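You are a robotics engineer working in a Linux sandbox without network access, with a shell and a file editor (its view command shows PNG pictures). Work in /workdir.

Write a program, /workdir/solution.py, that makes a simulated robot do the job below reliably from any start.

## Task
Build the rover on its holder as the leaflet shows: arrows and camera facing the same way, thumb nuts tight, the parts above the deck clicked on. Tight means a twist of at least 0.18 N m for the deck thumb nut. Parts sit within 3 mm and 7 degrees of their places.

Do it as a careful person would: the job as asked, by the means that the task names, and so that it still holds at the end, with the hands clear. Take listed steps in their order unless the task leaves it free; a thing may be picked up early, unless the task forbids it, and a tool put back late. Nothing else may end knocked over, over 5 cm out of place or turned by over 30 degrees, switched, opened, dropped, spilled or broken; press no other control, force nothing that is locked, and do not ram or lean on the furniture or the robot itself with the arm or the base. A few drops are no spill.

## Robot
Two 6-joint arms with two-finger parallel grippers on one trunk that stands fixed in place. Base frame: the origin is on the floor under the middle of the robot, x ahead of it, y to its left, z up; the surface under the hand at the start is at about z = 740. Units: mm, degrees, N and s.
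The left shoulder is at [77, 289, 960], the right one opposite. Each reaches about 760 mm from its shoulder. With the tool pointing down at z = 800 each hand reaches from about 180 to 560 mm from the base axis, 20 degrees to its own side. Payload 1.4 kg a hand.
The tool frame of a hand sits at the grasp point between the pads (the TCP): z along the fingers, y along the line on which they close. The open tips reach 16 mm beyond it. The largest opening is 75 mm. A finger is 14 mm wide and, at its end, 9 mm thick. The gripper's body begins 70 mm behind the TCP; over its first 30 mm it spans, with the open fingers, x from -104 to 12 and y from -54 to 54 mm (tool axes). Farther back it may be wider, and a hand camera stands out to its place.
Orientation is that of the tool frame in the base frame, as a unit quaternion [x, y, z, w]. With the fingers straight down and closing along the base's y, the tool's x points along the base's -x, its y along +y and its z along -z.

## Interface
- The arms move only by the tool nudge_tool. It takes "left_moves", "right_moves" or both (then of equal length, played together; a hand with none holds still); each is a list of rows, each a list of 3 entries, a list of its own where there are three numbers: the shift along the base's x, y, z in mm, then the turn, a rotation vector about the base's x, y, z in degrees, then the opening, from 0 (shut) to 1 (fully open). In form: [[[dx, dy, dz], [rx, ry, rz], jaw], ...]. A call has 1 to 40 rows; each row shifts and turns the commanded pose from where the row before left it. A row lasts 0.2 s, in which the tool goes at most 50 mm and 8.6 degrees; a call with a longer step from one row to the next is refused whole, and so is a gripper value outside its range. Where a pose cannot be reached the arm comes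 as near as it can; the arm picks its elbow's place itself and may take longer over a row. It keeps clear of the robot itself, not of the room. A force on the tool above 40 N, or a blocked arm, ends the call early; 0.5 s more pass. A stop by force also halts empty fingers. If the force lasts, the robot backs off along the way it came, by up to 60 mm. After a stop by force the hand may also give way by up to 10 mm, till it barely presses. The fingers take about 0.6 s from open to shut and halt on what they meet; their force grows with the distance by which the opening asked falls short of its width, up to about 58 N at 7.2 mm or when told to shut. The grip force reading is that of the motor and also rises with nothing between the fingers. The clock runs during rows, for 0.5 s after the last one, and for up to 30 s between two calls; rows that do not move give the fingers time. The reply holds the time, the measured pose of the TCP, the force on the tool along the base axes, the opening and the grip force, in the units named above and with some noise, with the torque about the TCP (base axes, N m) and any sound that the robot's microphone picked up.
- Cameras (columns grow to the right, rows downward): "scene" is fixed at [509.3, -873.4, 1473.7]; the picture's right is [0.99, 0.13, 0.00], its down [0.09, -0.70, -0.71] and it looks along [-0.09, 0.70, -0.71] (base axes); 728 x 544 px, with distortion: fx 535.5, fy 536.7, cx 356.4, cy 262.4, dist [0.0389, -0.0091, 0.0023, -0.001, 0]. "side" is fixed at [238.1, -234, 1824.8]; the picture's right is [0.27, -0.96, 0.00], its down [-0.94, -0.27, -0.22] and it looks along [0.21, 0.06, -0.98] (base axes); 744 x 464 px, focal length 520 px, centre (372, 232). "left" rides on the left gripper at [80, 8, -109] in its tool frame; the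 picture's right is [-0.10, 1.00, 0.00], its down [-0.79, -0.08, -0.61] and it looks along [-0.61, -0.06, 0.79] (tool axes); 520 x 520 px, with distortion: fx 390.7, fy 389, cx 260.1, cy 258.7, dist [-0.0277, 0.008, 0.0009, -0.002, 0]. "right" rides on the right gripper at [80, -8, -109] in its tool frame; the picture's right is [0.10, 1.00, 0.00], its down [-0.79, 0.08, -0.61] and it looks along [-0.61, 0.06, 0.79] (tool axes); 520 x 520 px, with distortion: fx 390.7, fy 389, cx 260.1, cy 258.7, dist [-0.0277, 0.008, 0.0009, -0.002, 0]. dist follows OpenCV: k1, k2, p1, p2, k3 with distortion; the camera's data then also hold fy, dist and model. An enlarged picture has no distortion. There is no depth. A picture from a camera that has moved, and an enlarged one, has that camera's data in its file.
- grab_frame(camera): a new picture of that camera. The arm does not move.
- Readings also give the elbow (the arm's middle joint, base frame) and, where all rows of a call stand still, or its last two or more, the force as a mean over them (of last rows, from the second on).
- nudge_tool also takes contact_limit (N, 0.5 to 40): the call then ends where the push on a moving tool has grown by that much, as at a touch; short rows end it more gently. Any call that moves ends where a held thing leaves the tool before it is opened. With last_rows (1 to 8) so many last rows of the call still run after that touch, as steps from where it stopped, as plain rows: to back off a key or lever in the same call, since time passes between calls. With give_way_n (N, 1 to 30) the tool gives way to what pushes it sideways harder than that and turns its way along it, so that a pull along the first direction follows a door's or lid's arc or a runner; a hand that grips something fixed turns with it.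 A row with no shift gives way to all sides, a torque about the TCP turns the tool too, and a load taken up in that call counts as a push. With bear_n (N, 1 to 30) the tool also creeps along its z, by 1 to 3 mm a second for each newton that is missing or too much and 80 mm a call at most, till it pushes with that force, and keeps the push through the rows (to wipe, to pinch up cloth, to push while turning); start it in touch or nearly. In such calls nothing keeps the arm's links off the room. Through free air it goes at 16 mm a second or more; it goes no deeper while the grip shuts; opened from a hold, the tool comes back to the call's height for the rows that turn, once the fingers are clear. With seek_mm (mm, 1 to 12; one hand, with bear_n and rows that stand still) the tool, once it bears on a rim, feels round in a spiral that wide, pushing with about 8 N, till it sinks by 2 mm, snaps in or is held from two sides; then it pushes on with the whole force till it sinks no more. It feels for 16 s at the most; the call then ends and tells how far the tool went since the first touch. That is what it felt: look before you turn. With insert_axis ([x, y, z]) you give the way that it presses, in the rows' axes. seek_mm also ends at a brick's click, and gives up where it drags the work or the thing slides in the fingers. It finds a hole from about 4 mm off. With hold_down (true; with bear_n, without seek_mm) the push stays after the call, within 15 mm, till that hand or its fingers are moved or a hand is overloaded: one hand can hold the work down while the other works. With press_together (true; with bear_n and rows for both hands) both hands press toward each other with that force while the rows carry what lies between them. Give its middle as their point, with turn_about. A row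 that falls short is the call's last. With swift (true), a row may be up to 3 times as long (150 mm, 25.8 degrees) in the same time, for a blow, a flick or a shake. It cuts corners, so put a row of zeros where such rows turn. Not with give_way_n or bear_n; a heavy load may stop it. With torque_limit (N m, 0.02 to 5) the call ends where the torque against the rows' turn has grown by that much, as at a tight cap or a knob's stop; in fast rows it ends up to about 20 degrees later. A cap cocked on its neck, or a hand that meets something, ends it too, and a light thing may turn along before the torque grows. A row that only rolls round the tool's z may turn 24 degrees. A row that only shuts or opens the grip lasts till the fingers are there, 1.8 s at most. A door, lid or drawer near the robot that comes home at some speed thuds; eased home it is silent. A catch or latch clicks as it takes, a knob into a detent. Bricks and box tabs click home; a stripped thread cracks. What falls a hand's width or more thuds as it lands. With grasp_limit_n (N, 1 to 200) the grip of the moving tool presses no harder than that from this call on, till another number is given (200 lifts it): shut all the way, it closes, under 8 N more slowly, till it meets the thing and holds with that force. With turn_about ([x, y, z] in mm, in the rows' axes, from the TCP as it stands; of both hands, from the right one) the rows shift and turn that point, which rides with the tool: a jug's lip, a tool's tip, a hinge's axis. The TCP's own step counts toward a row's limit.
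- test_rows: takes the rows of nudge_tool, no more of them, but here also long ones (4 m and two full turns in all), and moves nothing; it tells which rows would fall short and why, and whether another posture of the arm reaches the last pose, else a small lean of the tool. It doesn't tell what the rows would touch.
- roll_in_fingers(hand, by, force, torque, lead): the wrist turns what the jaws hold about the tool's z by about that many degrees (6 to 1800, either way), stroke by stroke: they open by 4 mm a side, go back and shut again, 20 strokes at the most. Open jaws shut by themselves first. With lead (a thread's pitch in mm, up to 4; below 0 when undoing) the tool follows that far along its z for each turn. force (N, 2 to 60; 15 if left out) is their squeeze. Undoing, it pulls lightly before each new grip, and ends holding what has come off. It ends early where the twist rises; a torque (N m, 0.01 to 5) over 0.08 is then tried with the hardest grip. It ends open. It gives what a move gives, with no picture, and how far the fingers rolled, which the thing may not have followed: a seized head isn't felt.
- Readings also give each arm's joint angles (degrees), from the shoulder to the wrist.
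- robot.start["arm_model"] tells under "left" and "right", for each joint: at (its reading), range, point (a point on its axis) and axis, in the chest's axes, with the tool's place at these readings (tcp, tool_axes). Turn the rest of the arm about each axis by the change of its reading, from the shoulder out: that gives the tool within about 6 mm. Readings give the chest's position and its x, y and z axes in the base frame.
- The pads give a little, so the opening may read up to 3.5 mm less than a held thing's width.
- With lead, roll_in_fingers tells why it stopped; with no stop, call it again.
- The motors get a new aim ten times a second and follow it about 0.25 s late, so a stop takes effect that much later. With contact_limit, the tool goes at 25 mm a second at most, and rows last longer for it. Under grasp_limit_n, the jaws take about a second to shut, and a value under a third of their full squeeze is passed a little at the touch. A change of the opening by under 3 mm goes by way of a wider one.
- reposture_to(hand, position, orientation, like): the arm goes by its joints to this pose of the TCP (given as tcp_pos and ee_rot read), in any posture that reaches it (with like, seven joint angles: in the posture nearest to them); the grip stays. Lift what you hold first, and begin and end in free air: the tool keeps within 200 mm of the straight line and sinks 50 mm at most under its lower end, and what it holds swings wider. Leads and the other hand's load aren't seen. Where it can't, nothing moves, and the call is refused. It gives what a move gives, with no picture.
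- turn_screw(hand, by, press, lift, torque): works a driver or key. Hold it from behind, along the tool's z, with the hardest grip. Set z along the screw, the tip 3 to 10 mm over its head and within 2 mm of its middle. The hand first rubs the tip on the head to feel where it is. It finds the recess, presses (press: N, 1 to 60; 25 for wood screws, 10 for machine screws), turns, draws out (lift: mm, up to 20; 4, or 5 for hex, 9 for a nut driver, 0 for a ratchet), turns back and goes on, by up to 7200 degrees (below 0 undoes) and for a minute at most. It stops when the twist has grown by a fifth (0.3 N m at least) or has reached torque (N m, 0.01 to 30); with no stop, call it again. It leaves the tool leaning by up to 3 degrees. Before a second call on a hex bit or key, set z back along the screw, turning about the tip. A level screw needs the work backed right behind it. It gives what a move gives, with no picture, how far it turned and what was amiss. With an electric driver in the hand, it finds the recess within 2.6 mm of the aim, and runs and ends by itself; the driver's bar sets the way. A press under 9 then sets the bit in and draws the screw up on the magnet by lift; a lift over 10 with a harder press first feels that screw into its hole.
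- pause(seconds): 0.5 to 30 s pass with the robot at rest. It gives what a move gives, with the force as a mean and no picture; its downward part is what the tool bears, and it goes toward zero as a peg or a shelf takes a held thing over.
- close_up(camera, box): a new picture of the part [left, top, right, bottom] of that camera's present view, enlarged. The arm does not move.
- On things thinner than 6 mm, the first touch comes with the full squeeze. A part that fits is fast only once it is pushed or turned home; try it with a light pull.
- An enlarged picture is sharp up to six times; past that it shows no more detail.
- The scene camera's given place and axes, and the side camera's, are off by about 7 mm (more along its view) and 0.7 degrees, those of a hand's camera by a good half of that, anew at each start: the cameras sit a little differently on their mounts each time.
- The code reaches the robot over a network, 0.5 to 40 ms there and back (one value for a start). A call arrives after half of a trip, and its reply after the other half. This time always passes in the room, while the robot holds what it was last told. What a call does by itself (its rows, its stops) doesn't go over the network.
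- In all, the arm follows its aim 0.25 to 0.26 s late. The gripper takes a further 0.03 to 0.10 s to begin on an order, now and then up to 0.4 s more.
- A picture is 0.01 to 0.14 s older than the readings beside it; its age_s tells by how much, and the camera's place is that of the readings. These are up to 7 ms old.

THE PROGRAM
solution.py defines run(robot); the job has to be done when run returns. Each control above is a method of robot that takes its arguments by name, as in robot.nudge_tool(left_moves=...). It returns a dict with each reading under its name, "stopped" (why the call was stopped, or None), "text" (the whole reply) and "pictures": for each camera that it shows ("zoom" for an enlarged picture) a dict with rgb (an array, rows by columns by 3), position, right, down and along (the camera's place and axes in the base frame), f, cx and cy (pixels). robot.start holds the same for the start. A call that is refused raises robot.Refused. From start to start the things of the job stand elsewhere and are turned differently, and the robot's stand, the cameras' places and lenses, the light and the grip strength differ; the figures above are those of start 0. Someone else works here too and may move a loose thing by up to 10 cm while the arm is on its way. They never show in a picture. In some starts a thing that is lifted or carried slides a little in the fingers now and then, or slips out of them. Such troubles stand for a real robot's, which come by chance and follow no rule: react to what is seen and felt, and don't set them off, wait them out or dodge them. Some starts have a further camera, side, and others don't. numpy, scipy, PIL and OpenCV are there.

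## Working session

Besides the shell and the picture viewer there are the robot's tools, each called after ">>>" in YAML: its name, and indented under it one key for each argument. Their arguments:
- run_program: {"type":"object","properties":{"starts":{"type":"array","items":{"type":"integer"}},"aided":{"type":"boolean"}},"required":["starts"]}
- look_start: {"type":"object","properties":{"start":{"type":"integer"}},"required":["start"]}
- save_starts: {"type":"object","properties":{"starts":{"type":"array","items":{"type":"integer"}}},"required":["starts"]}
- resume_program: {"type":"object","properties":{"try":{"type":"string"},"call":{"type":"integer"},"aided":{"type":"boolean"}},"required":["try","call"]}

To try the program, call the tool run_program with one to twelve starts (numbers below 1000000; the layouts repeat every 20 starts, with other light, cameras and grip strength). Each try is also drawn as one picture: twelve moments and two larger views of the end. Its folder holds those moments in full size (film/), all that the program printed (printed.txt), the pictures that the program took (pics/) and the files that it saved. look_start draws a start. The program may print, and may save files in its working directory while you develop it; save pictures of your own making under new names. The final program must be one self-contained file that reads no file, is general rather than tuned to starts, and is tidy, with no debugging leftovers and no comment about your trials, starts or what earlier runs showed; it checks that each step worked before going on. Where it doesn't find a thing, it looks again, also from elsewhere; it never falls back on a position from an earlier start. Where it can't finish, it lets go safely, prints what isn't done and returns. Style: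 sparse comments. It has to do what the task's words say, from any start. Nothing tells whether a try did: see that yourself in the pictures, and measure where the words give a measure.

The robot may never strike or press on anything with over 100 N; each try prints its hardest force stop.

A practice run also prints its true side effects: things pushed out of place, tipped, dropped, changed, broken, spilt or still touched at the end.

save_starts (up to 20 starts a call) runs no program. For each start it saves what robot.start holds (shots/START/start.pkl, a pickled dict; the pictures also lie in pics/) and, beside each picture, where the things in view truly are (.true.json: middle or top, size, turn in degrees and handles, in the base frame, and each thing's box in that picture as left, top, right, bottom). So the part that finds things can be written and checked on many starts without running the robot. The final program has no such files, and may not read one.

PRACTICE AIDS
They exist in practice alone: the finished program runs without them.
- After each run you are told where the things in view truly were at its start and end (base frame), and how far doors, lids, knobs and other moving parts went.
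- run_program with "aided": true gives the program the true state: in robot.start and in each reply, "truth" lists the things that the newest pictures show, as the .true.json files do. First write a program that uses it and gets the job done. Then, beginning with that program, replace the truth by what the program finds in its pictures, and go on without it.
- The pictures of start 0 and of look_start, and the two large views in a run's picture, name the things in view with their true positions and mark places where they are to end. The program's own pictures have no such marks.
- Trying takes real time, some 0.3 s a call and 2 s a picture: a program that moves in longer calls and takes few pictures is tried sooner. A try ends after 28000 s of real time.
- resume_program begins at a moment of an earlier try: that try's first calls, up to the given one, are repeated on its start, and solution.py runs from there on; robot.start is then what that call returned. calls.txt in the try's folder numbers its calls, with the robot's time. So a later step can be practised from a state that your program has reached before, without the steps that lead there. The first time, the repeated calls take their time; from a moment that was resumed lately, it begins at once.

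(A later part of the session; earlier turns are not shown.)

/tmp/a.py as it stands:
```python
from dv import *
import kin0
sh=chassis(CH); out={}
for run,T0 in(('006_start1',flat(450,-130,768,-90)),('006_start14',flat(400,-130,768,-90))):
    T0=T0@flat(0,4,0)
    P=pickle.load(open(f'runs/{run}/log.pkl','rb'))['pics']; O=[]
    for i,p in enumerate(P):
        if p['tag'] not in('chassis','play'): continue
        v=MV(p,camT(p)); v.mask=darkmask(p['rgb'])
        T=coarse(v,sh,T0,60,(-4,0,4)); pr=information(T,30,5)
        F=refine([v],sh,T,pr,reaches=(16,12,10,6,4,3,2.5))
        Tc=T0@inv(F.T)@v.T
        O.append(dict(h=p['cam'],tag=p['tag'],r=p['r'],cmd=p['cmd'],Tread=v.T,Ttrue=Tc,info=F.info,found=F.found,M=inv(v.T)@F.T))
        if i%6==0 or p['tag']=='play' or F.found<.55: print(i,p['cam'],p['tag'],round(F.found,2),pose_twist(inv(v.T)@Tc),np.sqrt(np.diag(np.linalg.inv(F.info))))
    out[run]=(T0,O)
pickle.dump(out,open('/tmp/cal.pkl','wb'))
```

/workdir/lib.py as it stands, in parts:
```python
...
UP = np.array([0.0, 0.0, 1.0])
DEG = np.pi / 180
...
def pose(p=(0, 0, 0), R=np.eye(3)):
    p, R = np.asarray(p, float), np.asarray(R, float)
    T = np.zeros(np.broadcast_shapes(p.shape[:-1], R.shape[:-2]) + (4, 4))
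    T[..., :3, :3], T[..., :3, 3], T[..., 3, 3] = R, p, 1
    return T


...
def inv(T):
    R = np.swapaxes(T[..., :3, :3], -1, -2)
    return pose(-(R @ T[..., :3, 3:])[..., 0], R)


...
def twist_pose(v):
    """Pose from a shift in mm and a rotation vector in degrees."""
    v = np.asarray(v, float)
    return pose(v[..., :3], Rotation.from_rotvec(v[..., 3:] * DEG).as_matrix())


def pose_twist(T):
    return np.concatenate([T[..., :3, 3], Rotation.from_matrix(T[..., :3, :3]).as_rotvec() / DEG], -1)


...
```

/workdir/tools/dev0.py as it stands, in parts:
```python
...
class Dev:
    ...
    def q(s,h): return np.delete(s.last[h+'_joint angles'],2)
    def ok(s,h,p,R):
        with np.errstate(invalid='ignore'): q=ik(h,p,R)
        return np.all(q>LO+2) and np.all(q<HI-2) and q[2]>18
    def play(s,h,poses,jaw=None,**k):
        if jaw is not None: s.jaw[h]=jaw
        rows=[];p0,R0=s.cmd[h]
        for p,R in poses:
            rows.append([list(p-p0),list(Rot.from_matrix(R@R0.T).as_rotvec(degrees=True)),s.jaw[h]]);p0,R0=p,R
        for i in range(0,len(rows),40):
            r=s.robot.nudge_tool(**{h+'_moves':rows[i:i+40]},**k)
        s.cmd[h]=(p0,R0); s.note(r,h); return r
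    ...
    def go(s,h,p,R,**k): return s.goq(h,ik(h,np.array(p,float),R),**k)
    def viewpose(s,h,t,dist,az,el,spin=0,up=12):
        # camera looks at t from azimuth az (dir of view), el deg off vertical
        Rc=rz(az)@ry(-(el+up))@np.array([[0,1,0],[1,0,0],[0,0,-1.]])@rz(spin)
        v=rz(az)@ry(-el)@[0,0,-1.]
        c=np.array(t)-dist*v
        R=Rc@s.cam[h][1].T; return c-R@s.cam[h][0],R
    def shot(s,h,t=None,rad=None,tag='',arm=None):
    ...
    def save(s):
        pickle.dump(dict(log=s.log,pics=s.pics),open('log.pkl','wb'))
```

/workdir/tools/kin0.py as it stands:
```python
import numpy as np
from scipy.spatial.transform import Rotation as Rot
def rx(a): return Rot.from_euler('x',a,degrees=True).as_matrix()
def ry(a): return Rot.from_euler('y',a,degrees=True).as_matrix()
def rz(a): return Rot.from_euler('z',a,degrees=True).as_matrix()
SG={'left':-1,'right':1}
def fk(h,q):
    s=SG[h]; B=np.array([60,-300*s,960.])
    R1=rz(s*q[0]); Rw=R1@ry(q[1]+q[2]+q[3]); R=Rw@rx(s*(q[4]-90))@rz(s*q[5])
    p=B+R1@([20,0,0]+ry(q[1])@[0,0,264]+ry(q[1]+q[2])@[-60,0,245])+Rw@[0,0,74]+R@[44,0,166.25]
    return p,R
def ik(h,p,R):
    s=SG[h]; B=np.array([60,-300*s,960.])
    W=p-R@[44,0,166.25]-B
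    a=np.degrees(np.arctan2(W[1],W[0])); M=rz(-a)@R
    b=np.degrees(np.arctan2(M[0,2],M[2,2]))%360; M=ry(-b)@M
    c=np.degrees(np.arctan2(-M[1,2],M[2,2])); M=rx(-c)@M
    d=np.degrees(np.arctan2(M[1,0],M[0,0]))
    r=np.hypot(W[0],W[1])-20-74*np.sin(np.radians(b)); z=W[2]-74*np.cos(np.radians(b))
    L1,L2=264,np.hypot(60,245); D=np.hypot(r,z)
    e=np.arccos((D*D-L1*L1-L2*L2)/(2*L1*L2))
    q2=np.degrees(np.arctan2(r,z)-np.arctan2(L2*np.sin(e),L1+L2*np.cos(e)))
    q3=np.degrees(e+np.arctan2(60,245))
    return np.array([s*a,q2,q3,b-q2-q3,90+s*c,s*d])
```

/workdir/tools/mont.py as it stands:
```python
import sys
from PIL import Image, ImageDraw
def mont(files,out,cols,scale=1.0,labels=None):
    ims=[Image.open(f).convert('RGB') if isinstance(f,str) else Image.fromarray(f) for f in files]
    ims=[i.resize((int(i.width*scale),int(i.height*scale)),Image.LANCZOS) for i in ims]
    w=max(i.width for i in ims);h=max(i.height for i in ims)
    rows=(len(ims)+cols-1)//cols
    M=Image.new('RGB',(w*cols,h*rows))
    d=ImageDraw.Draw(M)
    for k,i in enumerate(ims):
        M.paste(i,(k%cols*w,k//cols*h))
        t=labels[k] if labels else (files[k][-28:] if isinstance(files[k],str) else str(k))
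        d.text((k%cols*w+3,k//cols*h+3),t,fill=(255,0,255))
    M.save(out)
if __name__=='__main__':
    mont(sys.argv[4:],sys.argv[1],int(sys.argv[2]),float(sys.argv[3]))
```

```bash
cd /workdir; sed -i 's/flat(400,-130,768,-90)/flat(400,-80,768,-90)/; s/if i%6==0 or.*/if F.found<.7: print(i,F.found)/' /tmp/a.py; ./py /tmp/a.py; cat > /tmp/b.py <<'E'
from dv import *
import kin0
out=pickle.load(open('/tmp/cal.pkl','rb'))
def chain(h,q):
    s=kin0.SG[h]; B=np.array([60,-300*s,960.]); rx,ry,rz=kin0.rx,kin0.ry,kin0.rz
    R1=rz(s*q[0]); p2=B+R1@[20,0,0]; p3=p2+R1@ry(q[1])@[0,0,264]; p4=p3+R1@ry(q[1]+q[2])@[-60,0,245]
    Rw=R1@ry(q[1]+q[2]+q[3]); W=p4+Rw@[0,0,74]; R=Rw@rx(s*(q[4]-90))@rz(s*q[5])
    return np.array([B,p2,p3,p4,W,W]),np.array([s*UP,R1[:,1],R1[:,1],R1[:,1],s*Rw[:,0],s*R[:,2]]),pose(W+R@[44,0,166.25],R)
def torque(h,q):
    P,A,T=chain(h,q); M=[(1.4,(P[1]+P[2])/2,1),(1.0,(P[2]+P[3])/2,2),(.45,P[3],3),(.35,P[4],4),(.9,P[4]+T[:3,2]*70,5)]
    return np.array([sum(m*9.81e-3*A[j]@np.cross(c-P[j],-UP) for m,c,k in M if k>=j) for j in range(6)])
for run,(T0,O) in out.items():
  for h in('right','left'):
    D=[o for o in O if o['h']==h and o['found']>.7]
    for o in D:
        T=pose(o['r'][h+'_tcp_pos'],Rotation.from_quat(o['r'][h+'_ee_rot']).as_matrix()); o['mount']=inv(T)@o['Tread']
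    mt=D[0]['mount']@twist_pose(np.mean([pose_twist(inv(D[0]['mount'])@o['mount']) for o in D],0))
    for o in D:
        T=o['Tread']@inv(mt); o['q']=kin0.ik(h,T[:3,3],T[:3,:3]); o['tau']=torque(h,o['q']); o['e']=np.sign(kin0.ik(h,*o['cmd'][h])-o['q'])
        o['L']=np.linalg.cholesky(o['info']).T
    for name,sg,sp in(('offsets',1e-4,1e-4),('+flex',1,1e-4),('+play',1,.5)):
        sig=np.r_[[3]*6,[3]*3,[.5]*3,[sg]*6,[sp]*6,1,1,.3,.3,.3,.5]
        def res(x,raw=False):
            r=[]
            for o in D:
                Tc=chain(h,o['q']+x[:6]+x[12:18]*o['tau']+x[18:24]*o['e'])[2]@mt@twist_pose(x[6:12])
                e=pose_twist(inv(o['M'])@inv(Tc)@T0@twist_pose(x[24:]))
                r.append(e if raw else e/[.5,.5,.6,.25,.25,.15])
            return np.array(r) if raw else np.r_[np.ravel(r),x/sig]
        s=least_squares(res,np.zeros(30),loss='soft_l1'); x=s.x
        print(run,h,name,'rms',np.sqrt((res(x,1)**2).mean(0)),'\n    off',x[:6],'mount',x[6:12],'flex',x[12:18],'play',x[18:24],'ch',x[24:])
print(np.array([o['tau'] for o in D]).std(0),np.array([o['tau'] for o in D]).mean(0),pose_twist(mt))
E
./py /tmp/b.py
```

```text
0 0.3031838540283681
1 0.21084195856233504
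2 0.18857942643894163
3 0.2331726176558156
4 0.18628219823691655
5 0.24540296331311337
6 0.16533477280875955
7 0.15578961653668916
8 0.23856729017856776
9 0.15416992452254208
10 0.23314108825844282
11 0.24246424246069478
12 0.1880918483207311
13 0.20440704468593357
14 0.25196966437207585
15 0.23178359829879325
16 0.2134918666253189
17 0.14535328789379642
18 0.23188252786038718
19 0.14808346001507003
20 0.16533612983342327
22 0.15287933524728992
23 0.19351779516015588
24 0.09923901071349865
25 0.1710378706051461
26 0.15518244612400056
27 0.15861858547084878
28 0.14864040510116658
29 0.16093993199319812
30 0.1709417839901542
31 0.16300655369426809
32 0.14906692223241066
33 0.15094949417449854
34 0.11632249992773622
35 0.15689492896401688
47 0.17330874666635054
48 0.20740256699808118
49 0.18403549993857896
50 0.16442727530047987
51 0.106331928732938
52 0.16585789465418585
53 0.12354975164725868
54 0.1420639976084656
55 0.15065570747429025
56 0.18565126851221717
57 0.1288675798214465
58 0.21644059251481754
59 0.1323766377499781
60 0.2463569523370783
006_start1 right offsets rms [1.03 0.79 0.68 0.27 0.21 0.17] 
    off [ 0.29 -0.16  1.69  1.84  1.28 -0.58] mount [ 0.91  3.47 -1.43 -0.06 -0.   -0.09] flex [ 0. -0.  0.  0.  0. -0.] play [-0. -0.  0. -0. -0. -0.] ch [  0.32 -15.26   0.04   0.09   0.63  -0.28]
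006_start1 right +flex rms [1.   0.66 0.71 0.17 0.19 0.16] 
    off [ 0.18 -0.18  1.7   2.73  1.24 -0.56] mount [ 0.92  0.81  2.3  -0.03 -0.02 -0.11] flex [-0.    0.01 -0.22  1.25  0.93  0.  ] play [-0. -0.  0. -0. -0.  0.] ch [  0.27 -13.24  -0.     0.07   0.64  -0.4 ]
006_start1 right +play rms [0.63 0.37 0.4  0.12 0.16 0.11] 
    off [ 0.16 -0.22  0.14  2.99  1.33 -0.72] mount [ 0.45  0.87  2.36 -0.03 -0.03 -0.08] flex [ 0.    0.04 -0.02  1.1   0.73  0.  ] play [-0.13 -0.11  0.   -0.03 -0.07 -0.08] ch [  0.34 -12.08   0.01   0.04   0.56  -0.23]
006_start1 left offsets rms [0.97 1.12 0.75 0.18 0.15 0.15] 
    off [0.02 0.3  0.4  0.02 0.82 3.56] mount [-0.19  0.08 -6.57  0.32  0.02 -0.06] flex [-0. -0.  0.  0.  0.  0.] play [-0. -0. -0.  0. -0.  0.] ch [ 0.62  0.32  0.03 -0.05 -0.08  0.44]
006_start1 left +flex rms [0.95 1.13 0.71 0.18 0.11 0.15] 
    off [ 0.03 -0.42 -0.42  0.18  0.83  3.52] mount [-0.12 -1.3  -4.34  0.31  0.01 -0.07] flex [-0.    0.02  0.18  0.08  1.   -0.  ] play [-0. -0. -0.  0. -0.  0.] ch [ 0.43  0.2   0.   -0.   -0.1   0.4 ]
006_start1 left +play rms [0.57 0.59 0.32 0.12 0.09 0.11] 
    off [-0.04 -0.42 -0.23  0.39  0.62  3.46] mount [ 0.54 -0.91 -4.59  0.33 -0.08 -0.2 ] flex [-0.    0.05  0.06  0.31  1.    0.  ] play [-0.07 -0.08 -0.06 -0.04 -0.17 -0.  ] ch [ 0.41  0.19  0.   -0.29 -0.24  0.38]
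006_start14 right offsets rms [0.06 0.05 0.06 0.12 0.14 0.01] 
    off [ 11.24   9.94 -14.95   4.22   1.49  11.21] mount [11.06  0.29 -1.46 -0.11 -0.15 -0.25] flex [-0.  0. -0.  0.  0.  0.] play [ 0. -0.  0.  0. -0.  0.] ch [ 0.24 -0.2  -0.02  0.18  0.21  0.08]
006_start14 right +flex rms [0.04 0.03 0.05 0.07 0.1  0.01] 
    off [11.34  0.81 -1.8   6.8   1.53 11.24] mount [ 2.37  0.11 -1.32 -0.11 -0.14 -0.15] flex [-0.    1.34 -3.35  0.05  0.01  0.  ] play [ 0. -0.  0.  0. -0.  0.] ch [ 0.17 -0.11 -0.01  0.1   0.14  0.07]
006_start14 right +play rms [0.04 0.03 0.05 0.07 0.1  0.01] 
    off [11.26  0.81 -1.8   6.73  1.49 11.15] mount [ 2.36  0.11 -1.31 -0.11 -0.14 -0.15] flex [-0.    1.34 -3.35  0.05  0.01  0.  ] play [ 0.08 -0.02  0.04  0.08 -0.04  0.08] ch [ 0.17 -0.11 -0.01  0.1   0.14  0.07]Traceback (most recent call last):
  File "/tmp/b.py", line 17, in <module>
    mt=D[0]['mount']@twist_pose(np.mean([pose_twist(inv(D[0]['mount'])@o['mount']) for o in D],0))
       ~^^^
IndexError: list index out of range
```

```bash
cd /workdir; sed -i 's/flat(400,-80,768,-90)/flat(400,-180,768,-90)/' /tmp/a.py; ./py /tmp/a.py; sed -i "s/,loss='soft_l1')/)/" /tmp/b.py; ./py /tmp/b.py
```

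```text
006_start1 right offsets rms [0.99 0.92 0.71 0.26 0.2  0.17] 
    off [-0.41 -0.28  1.57  1.68  1.32 -0.56] mount [ 0.98  3.11 -0.23 -0.02 -0.02 -0.12] flex [ 0. -0.  0.  0. -0. -0.] play [-0. -0.  0. -0. -0. -0.] ch [  4.02 -10.64   0.28   0.41   0.72  -0.98]
006_start1 right +flex rms [1.   0.78 0.71 0.2  0.18 0.16] 
    off [-0.4   0.47  0.44  2.59  1.29 -0.55] mount [ 1.02 -0.03  3.72 -0.06 -0.06 -0.15] flex [-0.   -0.04 -0.09  1.19  0.34  0.  ] play [-0. -0.  0. -0. -0. -0.] ch [ 2.42 -6.94  0.01  0.59  0.79 -0.97]
006_start1 right +play rms [0.7  0.46 0.45 0.15 0.16 0.11] 
    off [-0.39  0.37 -0.98  2.86  1.33 -0.75] mount [ 0.55 -0.07  3.8  -0.05 -0.04 -0.11] flex [ 0.   -0.01  0.09  1.04  0.06  0.  ] play [-0.13 -0.11  0.   -0.04 -0.06 -0.08] ch [ 2.31 -6.37  0.03  0.52  0.74 -0.74]
006_start1 left offsets rms [0.95 1.07 0.74 0.19 0.17 0.15] 
    off [0.02 0.27 0.4  0.01 0.78 3.43] mount [-0.49 -0.21 -6.29  0.31  0.08 -0.03] flex [ 0. -0.  0.  0.  0. -0.] play [-0. -0.  0.  0. -0.  0.] ch [ 0.85  0.6   0.05  0.02 -0.08  0.34]
006_start1 left +flex rms [0.93 1.05 0.69 0.2  0.12 0.15] 
    off [ 0.04 -0.46 -1.12  0.17  0.81  3.37] mount [-0.33 -2.01 -4.01  0.29  0.06 -0.06] flex [0.   0.02 0.3  0.02 1.01 0.  ] play [-0. -0.  0.  0. -0.  0.] ch [ 0.71  0.5  -0.    0.11 -0.13  0.27]
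006_start1 left +play rms [0.55 0.59 0.34 0.13 0.08 0.11] 
    off [-0.07 -0.52 -0.57  0.37  0.59  3.41] mount [ 0.41 -1.11 -4.44  0.34 -0.06 -0.21] flex [0.   0.05 0.13 0.26 1.03 0.  ] play [-0.07 -0.08 -0.04 -0.03 -0.17  0.01] ch [ 0.53  0.28  0.01 -0.29 -0.27  0.37]
006_start14 right offsets rms [0.85 0.75 0.46 0.32 0.16 0.16] 
    off [-0.24 -0.44  1.37  0.45  0.64  0.26] mount [ 2.92  2.57 -4.04 -0.03  0.32  0.04] flex [-0. -0.  0.  0. -0. -0.] play [-0. -0.  0. -0.  0. -0.] ch [ 1.95 -6.72 -0.07 -0.01  0.29 -0.58]
006_start14 right +flex rms [0.85 0.66 0.44 0.26 0.17 0.16] 
    off [-0.25 -0.65  0.87  1.11  0.65  0.29] mount [ 2.95  0.47 -1.16 -0.02  0.31  0.03] flex [ 0.    0.02 -0.06  0.98  0.29 -0.  ] play [-0. -0.  0. -0. -0. -0.] ch [ 1.45 -5.35 -0.03  0.05  0.3  -0.62]
006_start14 right +play rms [0.74 0.45 0.34 0.2  0.16 0.11] 
    off [-0.22 -0.54  0.28  1.55  0.69  0.19] mount [ 2.87  0.36 -0.9  -0.01  0.31  0.03] flex [-0.    0.04 -0.06  0.88  0.35 -0.  ] play [-0.09 -0.09  0.01 -0.05 -0.04 -0.03] ch [ 1.47 -5.14  0.01 -0.15  0.18 -0.48]
006_start14 left offsets rms [0.9  0.98 0.81 0.09 0.18 0.16] 
    off [-0.4   0.33  0.83 -0.74 -0.5  -1.88] mount [-2.91  0.32 -6.04 -0.06  0.16  0.41] flex [ 0. -0.  0.  0.  0. -0.] play [-0. -0.  0. -0. -0.  0.] ch [ 0.34  0.11  0.01 -0.39 -0.48  0.26]
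006_start14 left +flex rms [0.9  0.96 0.78 0.11 0.17 0.16] 
    off [-0.41  0.14 -0.26 -0.61 -0.51 -1.89] mount [-2.9  -0.62 -4.89 -0.07  0.16  0.4 ] flex [ 0.    0.    0.19 -0.01  0.51 -0.  ] play [-0. -0.  0. -0. -0.  0.] ch [ 0.43  0.18 -0.02 -0.36 -0.52  0.25]
006_start14 left +play rms [0.4  0.44 0.45 0.16 0.14 0.16] 
    off [-0.63 -0.09 -0.72 -0.51 -0.83 -2.05] mount [-1.87 -0.41 -5.4   0.04 -0.01  0.2 ] flex [-0.    0.05  0.2   0.4   0.5   0.  ] play [-0.08 -0.06 -0.01 -0.02 -0.16 -0.06] ch [-0.01 -0.1  -0.   -0.83 -0.73  0.17]
[0.   0.92 0.13 0.11 0.12 0.  ] [ 0.   11.81  5.73  0.36  0.02  0.  ] [  80.13    7.44 -109.73  -28.46  -31.38   91.74]
```

```bash
cd /workdir; cat > /tmp/c.py <<'E'
exec(open('/tmp/b.py').read().split('for run,')[0])
def chain2(h,q,dl):
    s=kin0.SG[h]; B=np.array([60,-300*s,960.]); rx,ry,rz=kin0.rx,kin0.ry,kin0.rz
    R1=rz(s*q[0]); p2=B+R1@[20,dl[3],0]; p3=p2+R1@ry(q[1])@[0,0,264+dl[0]]; p4=p3+R1@ry(q[1]+q[2])@[-60,0,245+dl[1]]
    Rw=R1@ry(q[1]+q[2]+q[3]); W=p4+Rw@[0,0,74+dl[2]]; R=Rw@rx(s*(q[4]-90))@rz(s*q[5])
    return pose(W+R@[44,0,166.25],R)
G=dict(off=[2]*6,mount=[3,3,3,.4,.4,.4],flex=[1e-4,.1,.2,1,1,1e-4],play=[.2]*6,ch=[.3,.3,.1,.02,.02,.2],base=[5,5,5,.5,.5,1e-4],link=[2,2,2,2],gain=[.02]*6,f=[.01],sq=[.5]*6)
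for run,(T0,O) in out.items():
  for h in('right','left'):
    D=[o for o in O if o['h']==h and o['found']>.7]
    for o in D:
        T=pose(o['r'][h+'_tcp_pos'],Rotation.from_quat(o['r'][h+'_ee_rot']).as_matrix()); o['mount']=inv(T)@o['Tread']
    mt=D[0]['mount']@twist_pose(np.mean([pose_twist(inv(D[0]['mount'])@o['mount']) for o in D],0))
    for o in D:
        T=o['Tread']@inv(mt); o['q']=kin0.ik(h,T[:3,3],T[:3,:3]); o['tau']=torque(h,o['q']); o['e']=np.sign(kin0.ik(h,*o['cmd'][h])-o['q'])
    B=pose([60,-300*kin0.SG[h],960])
    print(run,h)
    for extra in([],['base'],['link'],['gain'],['f'],['base','gain','f']):
        K=['off','mount','flex','play','ch']+extra; sig=np.concatenate([G[k] for k in K])
        def un(x):
            p={k:np.zeros(len(v)) for k,v in G.items()};i=0
            for k in K: p[k]=x[i:i+len(G[k])]; i+=len(G[k])
            return p
        def res(x,raw=False):
            r=[];p=un(x)
            for o in D:
                Tc=B@twist_pose(p['base'])@inv(B)@chain2(h,o['q']+p['off']+p['flex']*o['tau']+p['play']*o['e']+p['gain']*(o['q']-[0,30,80,60,90,0]),p['link'])@mt@twist_pose(p['mount'])
                M=o['M'].copy(); M[2,3]*=1+p['f'][0]
                e=pose_twist(inv(M)@inv(Tc)@T0@twist_pose(p['ch']))
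                r.append(e if raw else e/[.5,.5,.5,.15,.15,.12])
            return np.array(r) if raw else np.r_[np.ravel(r),x/sig]
        s=least_squares(res,np.zeros(len(sig))); p=un(s.x)
        print('  ',extra,round(s.cost*2),'rms',np.sqrt((res(s.x,1)**2).mean(0)),*[f'{k}{p[k]*(100 if k in("gain","f") else 1)}' for k in (extra if len(extra)<3 else K)])
E
./py /tmp/c.py
```

```text
006_start1 right
   [] 657 rms [1.02 0.84 0.61 0.24 0.26 0.12]
   ['base'] 204 rms [0.62 0.38 0.41 0.11 0.16 0.11] base[12.93  1.6   1.49 -0.53 -0.17  0.  ]
   ['link'] 416 rms [0.91 0.61 0.62 0.13 0.18 0.12] link[ 2.68  4.69 -8.6   3.93]
   ['gain'] 560 rms [0.8  0.85 0.55 0.22 0.23 0.18] gain[-1.32 -2.34  0.5  -0.67  0.   -0.02]
   ['f'] 600 rms [0.9  0.79 0.7  0.24 0.25 0.12] f[1.59]
   ['base', 'gain', 'f'] 198 rms [0.61 0.39 0.36 0.11 0.16 0.1 ] off[ 0.28 -0.7   0.84  2.63  1.3  -0.78] mount[ 0.34  0.59  3.3   0.01 -0.   -0.06] flex[ 0.    0.11 -0.08  1.37  0.08 -0.  ] play[-0.13 -0.1   0.   -0.04 -0.08 -0.09] ch[ 0.01 -0.05 -0.    0.    0.   -0.05] base[12.96  1.63  3.59 -0.5  -0.27  0.  ] gain[ 0.01 -0.75  0.22  0.68 -1.05 -0.03] f[-0.12]
006_start1 left
   [] 89 rms [0.58 0.62 0.47 0.12 0.09 0.11]
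   ['base'] 74 rms [0.57 0.55 0.31 0.1  0.07 0.11] base[ 1.52  3.3   0.43  0.72 -0.14 -0.  ]
   ['link'] 84 rms [0.55 0.63 0.37 0.12 0.09 0.11] link[0.15 1.44 0.76 1.67]
   ['gain'] 76 rms [0.6  0.52 0.35 0.12 0.09 0.11] gain[ 0.86  0.94  0.98  0.75 -0.63  0.05]
   ['f'] 76 rms [0.58 0.55 0.36 0.1  0.1  0.11] f[-1.32]
   ['base', 'gain', 'f'] 60 rms [0.54 0.47 0.24 0.09 0.07 0.11] off[ 0.17 -0.23 -0.03  0.28  0.58  3.59] mount[ 0.31 -0.75 -1.11  0.32 -0.09 -0.27] flex[ 0.    0.02  0.02  0.26  0.12 -0.  ] play[-0.09 -0.07 -0.04 -0.03 -0.14 -0.  ] ch[ 0.01 -0.   -0.   -0.   -0.    0.06] base[ 1.33  3.8   1.5   0.6  -0.16 -0.  ] gain[ 0.52  0.23  0.28  0.24 -0.4   0.02] f[-0.92]
006_start14 right
   [] 383 rms [0.94 0.58 0.37 0.2  0.19 0.12]
   ['base'] 230 rms [0.62 0.4  0.34 0.19 0.14 0.11] base[ 7.2  -0.75 -1.86  0.2  -1.21  0.  ]
   ['link'] 353 rms [0.93 0.54 0.38 0.2  0.18 0.11] link[ 0.6   2.47 -2.01  0.81]
   ['gain'] 351 rms [0.82 0.56 0.39 0.19 0.19 0.14] gain[-0.9  -1.52  0.08 -0.32  0.21 -0.05]
   ['f'] 359 rms [0.86 0.53 0.43 0.21 0.19 0.12] f[1.]
   ['base', 'gain', 'f'] 225 rms [0.61 0.39 0.34 0.19 0.15 0.11] off[ 0.38 -0.65  0.67  1.63  0.66  0.25] mount[ 2.82  0.56 -1.22  0.07  0.31  0.11] flex[-0.    0.14 -0.09  0.96  0.31 -0.  ] play[-0.09 -0.08  0.01 -0.05 -0.07 -0.03] ch[-0.   -0.03  0.   -0.   -0.   -0.03] base[ 7.   -0.78 -2.31  0.21 -1.24  0.  ] gain[-0.15 -0.94 -0.08 -0.13 -1.36 -0.05] f[0.06]
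006_start14 left
   [] 181 rms [0.58 0.65 0.97 0.12 0.21 0.19]
   ['base'] 85 rms [0.45 0.46 0.39 0.13 0.1  0.15] base[ 0.56  0.14 -0.39  0.81 -1.2   0.  ]
   ['link'] 152 rms [0.54 0.7  0.73 0.13 0.17 0.19] link[-0.79  4.06 -0.83 -0.58]
   ['gain'] 131 rms [0.65 0.62 0.7  0.11 0.19 0.13] gain[ 0.28  0.91  1.84  1.26  0.18 -0.52]
   ['f'] 162 rms [0.69 0.6  0.8  0.12 0.2  0.19] f[-1.51]
   ['base', 'gain', 'f'] 62 rms [0.44 0.41 0.27 0.11 0.09 0.11] off[-0.34 -0.02  0.13 -0.7  -0.82 -1.76] mount[-1.81  0.49 -3.07  0.13 -0.05  0.14] flex[ 0.    0.06  0.06  0.52  0.17 -0.  ] play[-0.09 -0.06 -0.02 -0.03 -0.14  0.02] ch[ 0.  0. -0. -0. -0.  0.] base[-0.22  0.77  1.03  0.73 -1.08  0.  ] gain[ 0.39  0.28  0.69  0.91 -0.01 -0.36] f[-0.73]
```

```bash
cd /workdir
cat > /tmp/c.py <<'E'
exec(open('/tmp/b.py').read().split('for run,')[0])
for run in ('003_start0','006_start1','006_start14'):
  L=pickle.load(open(f'runs/{run}/log.pkl','rb'))
  if run[2]=='3': L=[dict(h='right',cmd={'right':(l['p'],l['R'])},r=l['r']) for l in L[:51]]
  else: L=L['log']
  for h in('right','left'):
    E=[];Tq=[]
    for l in L:
        if l['h']!=h: continue
        r=l['r']; q=kin0.ik(h,np.array(r[h+'_tcp_pos']),Rotation.from_quat(r[h+'_ee_rot']).as_matrix()); P,A,T=chain(h,q)
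        E.append(kin0.ik(h,*l['cmd'][h])-q); Tq.append([A[j]@(np.cross(T[:3,3]-P[j],r[h+'_contact_force'])/1000+r[h+'_wrist_torque']) for j in range(6)])
    if not E: continue
    E=np.array(E);Tq=np.array(Tq)
    print(run,h,'Nm/rad',np.array([np.polyfit(E[:,j],Tq[:,j],1)[0]/DEG for j in range(6)]),'corr',np.array([np.corrcoef(E[:,j],Tq[:,j])[0,1] for j in range(6)]))
    print('    +',np.array([np.median(e[e>0]) if (e>0).any() else 0 for e in E.T]),'-',np.array([np.median(e[e<0]) for e in E.T]),'max',E.max(0),E.min(0))
E
./py /tmp/c.py; cat > solution.py <<'E'
import sys; sys.path.insert(0,'/workdir/tools')
from dev0 import *
def run(robot):
    d=Dev(robot)
    D=np.diag([-1.,1,-1])
    p=np.array([400,130,900.])
    d.go('left',p+[0,0,30],D)
    for dist in(260,280,300,240):
        pr,R=d.viewpose('right',p+[0,0,50],dist,80,84,up=4)
        print(pr,d.ok('right',pr,R),ik('right',pr,R))
        if d.ok('right',pr,R): break
    d.go('right',pr,R)
    for roll,jaw in((-10,0),(-10,1),(35,1),(80,1),(80,0),(-100,.5)):
        d.go('left',p,rz(roll)@D,jaw=jaw,hold=5); d.shot('right',p+[0,0,50],125,'grip')
        if jaw!=1: d.shot('right',p+[0,0,5],45,'tip')
    # press on the table with shut fingers
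    d.go('right',[330,-300,950],D)
    h='left'; p=np.array([330,210,800.]); d.go(h,p,D,jaw=0,hold=4)
    def show(r): print(r['time'],r['stopped'],r[h+'_tcp_pos'],r[h+'_contact_force'],r[h+'_wrist_torque'],(ik(h,*d.cmd[h])-d.q(h)).round(1))
    for z in(770,760,750,740,730,715,700,680,660,640):
        show(d.play(h,[(np.array([330,210,z]),D)]*3))
    show(d.play(h,[(np.array([330,210,z]),D) for z in(670,700,740,780,800,800,800)]))
    d.save()
E
```

```text
003_start0 right Nm/rad [-20.62   9.12 -50.23  36.58  34.08  -3.35] corr [-0.52  0.5  -0.91  0.57  0.26 -0.52]
    + [0.44 1.31 0.64 0.56 0.16 0.56] - [-0.32 -1.33 -0.9  -0.5    nan -0.55] max [0.54 1.53 1.17 0.76 0.28 0.66] [-0.48 -1.74 -1.88 -1.09  0.08 -1.2 ]
006_start1 right Nm/rad [ -8.45   8.98 -46.69  22.61  -3.01  -0.48] corr [-0.13  0.49 -0.84  0.52 -0.37 -0.06]
    + [0.3  1.33 0.66 0.59 0.54 0.59] - [-0.14 -0.95 -1.   -0.38 -0.77 -0.32] max [0.65 2.05 1.14 3.53 1.92 2.01] [-0.32 -1.97 -2.41 -1.78 -1.9  -1.92]
006_start1 left Nm/rad [-16.39  17.28 -52.98  33.48  -4.8   -3.76] corr [-0.2   0.72 -0.85  0.54 -0.44 -0.21]
    + [0.09 1.16 0.54 0.52 0.51 0.64] - [-0.27 -1.04 -0.92 -0.55 -0.7  -0.37] max [0.4  1.47 1.74 1.37 0.96 0.89] [-0.44 -2.24 -1.44 -1.6  -0.85 -0.58]
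006_start14 right Nm/rad [-16.16  13.04 -54.92  32.01  -1.01  -2.01] corr [-0.3   0.55 -0.86  0.56 -0.14 -0.29]
    + [0.21 1.   0.56 0.59 0.56 0.7 ] - [-0.16 -1.08 -0.98 -0.44 -0.71 -0.44] max [0.69 1.43 1.46 1.63 2.2  2.01] [-0.55 -1.89 -1.6  -2.01 -1.57 -1.41]
006_start14 left Nm/rad [-41.47  19.15 -57.29  47.07  -1.14  -1.69] corr [-0.37  0.74 -0.9   0.65 -0.1  -0.11]
    + [0.05 1.01 0.54 0.43 0.49 0.49] - [-0.19 -1.02 -0.87 -0.47 -0.8  -0.61] max [0.19 1.61 1.87 1.07 0.83 0.77] [-0.59 -2.11 -1.72 -1.54 -0.92 -0.64]
numpy/_core/fromnumeric.py:3860: RuntimeWarning: Mean of empty slice.
  return _methods._mean(a, axis=axis, dtype=dtype,
numpy/_core/_methods.py:144: RuntimeWarning: invalid value encountered in scalar divide
  ret = ret.dtype.type(ret / rcount)
```

>>> run_program:
  starts: [1]

```text
start 1: the program ran to its end; ended at 46 s after 30 calls; force stops 2, the hardest at 45 N; side effects: none; picture: runs/007_start1/film.png
truly, at the start (base frame, mm): wheel drive middle [471.0, 313.0, 762.0], turned 142.0 degrees; wheel drive middle [505.0, 175.0, 762.0], turned -18.0 degrees; wheel drive middle [625.0, 325.0, 762.0], turned 27.0 degrees; battery pack middle [402.0, 150.0, 752.0], turned -96.0 degrees; deck spacer middle [381.0, 301.0, 760.0], turned 57.0 degrees; deck spacer middle [321.0, -143.0, 760.0], turned 103.0 degrees; deck spacer middle [456.0, 93.0, 760.0], turned -100.0 degrees; rover deck middle [425.0, -425.0, 754.0], turned -84.0 degrees; deck thumb nut middle [512.0, 20.0, 747.0], turned -69.0 degrees; deck thumb nut middle [339.0, 24.0, 747.0], turned -2.0 degrees; deck thumb nut middle [697.0, -167.0, 747.0], turned -17.0 degrees; driver board middle [614.0, -277.0, 749.0], turned 63.0 degrees; camera mast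 middle [605.0, -375.0, 787.0], turned -7.0 degrees; mast camera middle [726.0, -422.0, 763.0], turned -168.0 degrees; stop button middle [532.0, -590.0, 755.0], turned 27.0 degrees; rover chassis middle [450.0, -130.0, 793.0], turned -90.0 degrees
truly, at the end (base frame, mm): wheel drive middle [471.0, 313.0, 762.0], turned 142.0 degrees; wheel drive middle [505.0, 175.0, 762.0], turned -18.0 degrees; wheel drive middle [625.0, 325.0, 762.0], turned 27.0 degrees; battery pack middle [402.0, 150.0, 752.0], turned -96.0 degrees; deck spacer middle [381.0, 301.0, 760.0], turned 57.0 degrees; deck spacer middle [321.0, -143.0, 760.0], turned 103.0 degrees; deck spacer middle [456.0, 93.0, 760.0], turned -100.0 degrees; rover deck middle [425.0, -425.0, 754.0], turned -84.0 degrees; deck thumb nut middle [512.0, 20.0, 747.0], turned -69.0 degrees; deck thumb nut middle [339.0, 24.0, 747.0], turned -2.0 degrees; deck thumb nut middle [697.0, -167.0, 747.0], turned -17.0 degrees; driver board middle [614.0, -277.0, 749.0], turned 63.0 degrees; camera mast middle [605.0, -375.0, 787.0], turned -7.0 degrees; mast camera middle [726.0, -422.0, 763.0], turned -168.0 degrees; stop button middle [532.0, -590.0, 755.0], turned 27.0 degrees; rover chassis middle [450.0, -130.0, 793.0], turned -90.0 degrees
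[378.73100844   8.32888273 969.84625856] True [ 34.40569164  12.21950004 103.33447475  24.37912999  56.69111518
 -27.54401744]
   ! 25.8 ['left hand out of reach, approached as far as the arm can: row 22 (row 22: the arm would meet the other arm; short by 2.0 mm and 3.0 degrees)']
34.4 None [324.1, 213.1, 776.2] [0.0, 0.3, 1.5] [-0.03, 0.0, -0.01] [ 1.7  2.8 -2.6  0.3  0.3 -8.3]
35.5 None [326.5, 212.8, 766.8] [-0.7, 0.2, 1.1] [0.02, 0.03, -0.02] [ 1.8  2.8 -2.4  0.5  0.3 -8.3]
36.6 None [326.4, 212.3, 757.3] [0.4, 0.6, 1.0] [-0.03, 0.01, -0.05] [ 1.7  2.7 -2.5  0.4  0.3 -8.3]
37.8 None [327.2, 212.5, 755.3] [-0.8, 0.6, 10.7] [0.0, 0.08, -0.05] [ 1.7  4.2 -2.3 -1.1  0.3 -8.3]
38.9 None [326.9, 212.4, 754.8] [-2.0, 1.3, 20.3] [0.02, 0.11, -0.09] [ 1.7  5.7 -1.8 -3.4  0.3 -8.3]
40.0 None [326.0, 212.5, 752.2] [-2.3, 2.1, 31.5] [0.05, -0.19, -0.03] [ 1.9  7.5 -1.  -6.9  0.6 -8.2]
   ! 41.1 ['stops so far: 1, the hardest at 41 N', 'stopped in row 3 (left hand): the force on the tool passed its limit at 41 N (the readings are from after the stop); the commanded pose is now the measured one']
41.1 stopped in row 3 (left hand): the force on the tool passed its limit at 41 N (the readings are from after the stop); the commanded pose is now the measured one [328.9, 211.9, 755.3] [0.1, -0.9, 4.1] [0.03, -0.04, -0.01] [  2.1  10.3  -0.2 -10.7   1.1  -8. ]
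   ! 42.3 ['stops so far: 1, the hardest at 41 N']
42.3 None [328.8, 212.1, 754.8] [-1.9, 1.0, 19.3] [0.11, -0.18, 0.02] [  2.1  14.1  -0.7 -14.    1.1  -7.9]
   ! 43.4 ['stops so far: 1, the hardest at 41 N']
43.4 None [327.1, 211.9, 751.5] [-1.9, 2.9, 32.3] [0.05, -0.24, 0.04] [  2.2  16.7  -0.4 -18.5   1.3  -7.8]
   ! 44.4 ['stops so far: 2, the hardest at 45 N', 'stopped in row 3 (left hand): the force on the tool passed its limit at 45 N (the readings are from after the stop); the commanded pose is now the measured one']
44.4 stopped in row 3 (left hand): the force on the tool passed its limit at 45 N (the readings are from after the stop); the commanded pose is now the measured one [329.6, 211.7, 755.6] [1.0, -0.3, 8.6] [-0.01, -0.08, 0.0] [  2.4  20.8  -0.4 -23.    1.7  -7.6]
   ! 46.4 ['stops so far: 2, the hardest at 45 N']
46.4 None [324.6, 212.2, 904.0] [0.2, 0.6, -1.1] [-0.04, -0.02, -0.01] [  2.3   8.6  13.6 -26.4   1.7  -7.5]
```

```bash
cd /workdir; R=$(ls -d runs/* | tail -1); cat $R/printed.txt; cat > /tmp/a.py <<E
from dv import *
P=pickle.load(open('$R/log.pkl','rb'))['pics']
mont([p['rgb'] for p in P],'v/a.png',3,1.1)
E
./py /tmp/a.py
```

```text
[378.73100844   8.32888273 969.84625856] True [ 34.40569164  12.21950004 103.33447475  24.37912999  56.69111518
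 -27.54401744]
   ! 25.8 ['left hand out of reach, approached as far as the arm can: row 22 (row 22: the arm would meet the other arm; short by 2.0 mm and 3.0 degrees)']
34.4 None [324.1, 213.1, 776.2] [0.0, 0.3, 1.5] [-0.03, 0.0, -0.01] [ 1.7  2.8 -2.6  0.3  0.3 -8.3]
35.5 None [326.5, 212.8, 766.8] [-0.7, 0.2, 1.1] [0.02, 0.03, -0.02] [ 1.8  2.8 -2.4  0.5  0.3 -8.3]
36.6 None [326.4, 212.3, 757.3] [0.4, 0.6, 1.0] [-0.03, 0.01, -0.05] [ 1.7  2.7 -2.5  0.4  0.3 -8.3]
37.8 None [327.2, 212.5, 755.3] [-0.8, 0.6, 10.7] [0.0, 0.08, -0.05] [ 1.7  4.2 -2.3 -1.1  0.3 -8.3]
38.9 None [326.9, 212.4, 754.8] [-2.0, 1.3, 20.3] [0.02, 0.11, -0.09] [ 1.7  5.7 -1.8 -3.4  0.3 -8.3]
40.0 None [326.0, 212.5, 752.2] [-2.3, 2.1, 31.5] [0.05, -0.19, -0.03] [ 1.9  7.5 -1.  -6.9  0.6 -8.2]
   ! 41.1 ['stops so far: 1, the hardest at 41 N', 'stopped in row 3 (left hand): the force on the tool passed its limit at 41 N (the readings are from after the stop); the commanded pose is now the measured one']
41.1 stopped in row 3 (left hand): the force on the tool passed its limit at 41 N (the readings are from after the stop); the commanded pose is now the measured one [328.9, 211.9, 755.3] [0.1, -0.9, 4.1] [0.03, -0.04, -0.01] [  2.1  10.3  -0.2 -10.7   1.1  -8. ]
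   ! 42.3 ['stops so far: 1, the hardest at 41 N']
42.3 None [328.8, 212.1, 754.8] [-1.9, 1.0, 19.3] [0.11, -0.18, 0.02] [  2.1  14.1  -0.7 -14.    1.1  -7.9]
   ! 43.4 ['stops so far: 1, the hardest at 41 N']
43.4 None [327.1, 211.9, 751.5] [-1.9, 2.9, 32.3] [0.05, -0.24, 0.04] [  2.2  16.7  -0.4 -18.5   1.3  -7.8]
   ! 44.4 ['stops so far: 2, the hardest at 45 N', 'stopped in row 3 (left hand): the force on the tool passed its limit at 45 N (the readings are from after the stop); the commanded pose is now the measured one']
44.4 stopped in row 3 (left hand): the force on the tool passed its limit at 45 N (the readings are from after the stop); the commanded pose is now the measured one [329.6, 211.7, 755.6] [1.0, -0.3, 8.6] [-0.01, -0.08, 0.0] [  2.4  20.8  -0.4 -23.    1.7  -7.6]
   ! 46.4 ['stops so far: 2, the hardest at 45 N']
46.4 None [324.6, 212.2, 904.0] [0.2, 0.6, -1.1] [-0.04, -0.02, -0.01] [  2.3   8.6  13.6 -26.4   1.7  -7.5]
```

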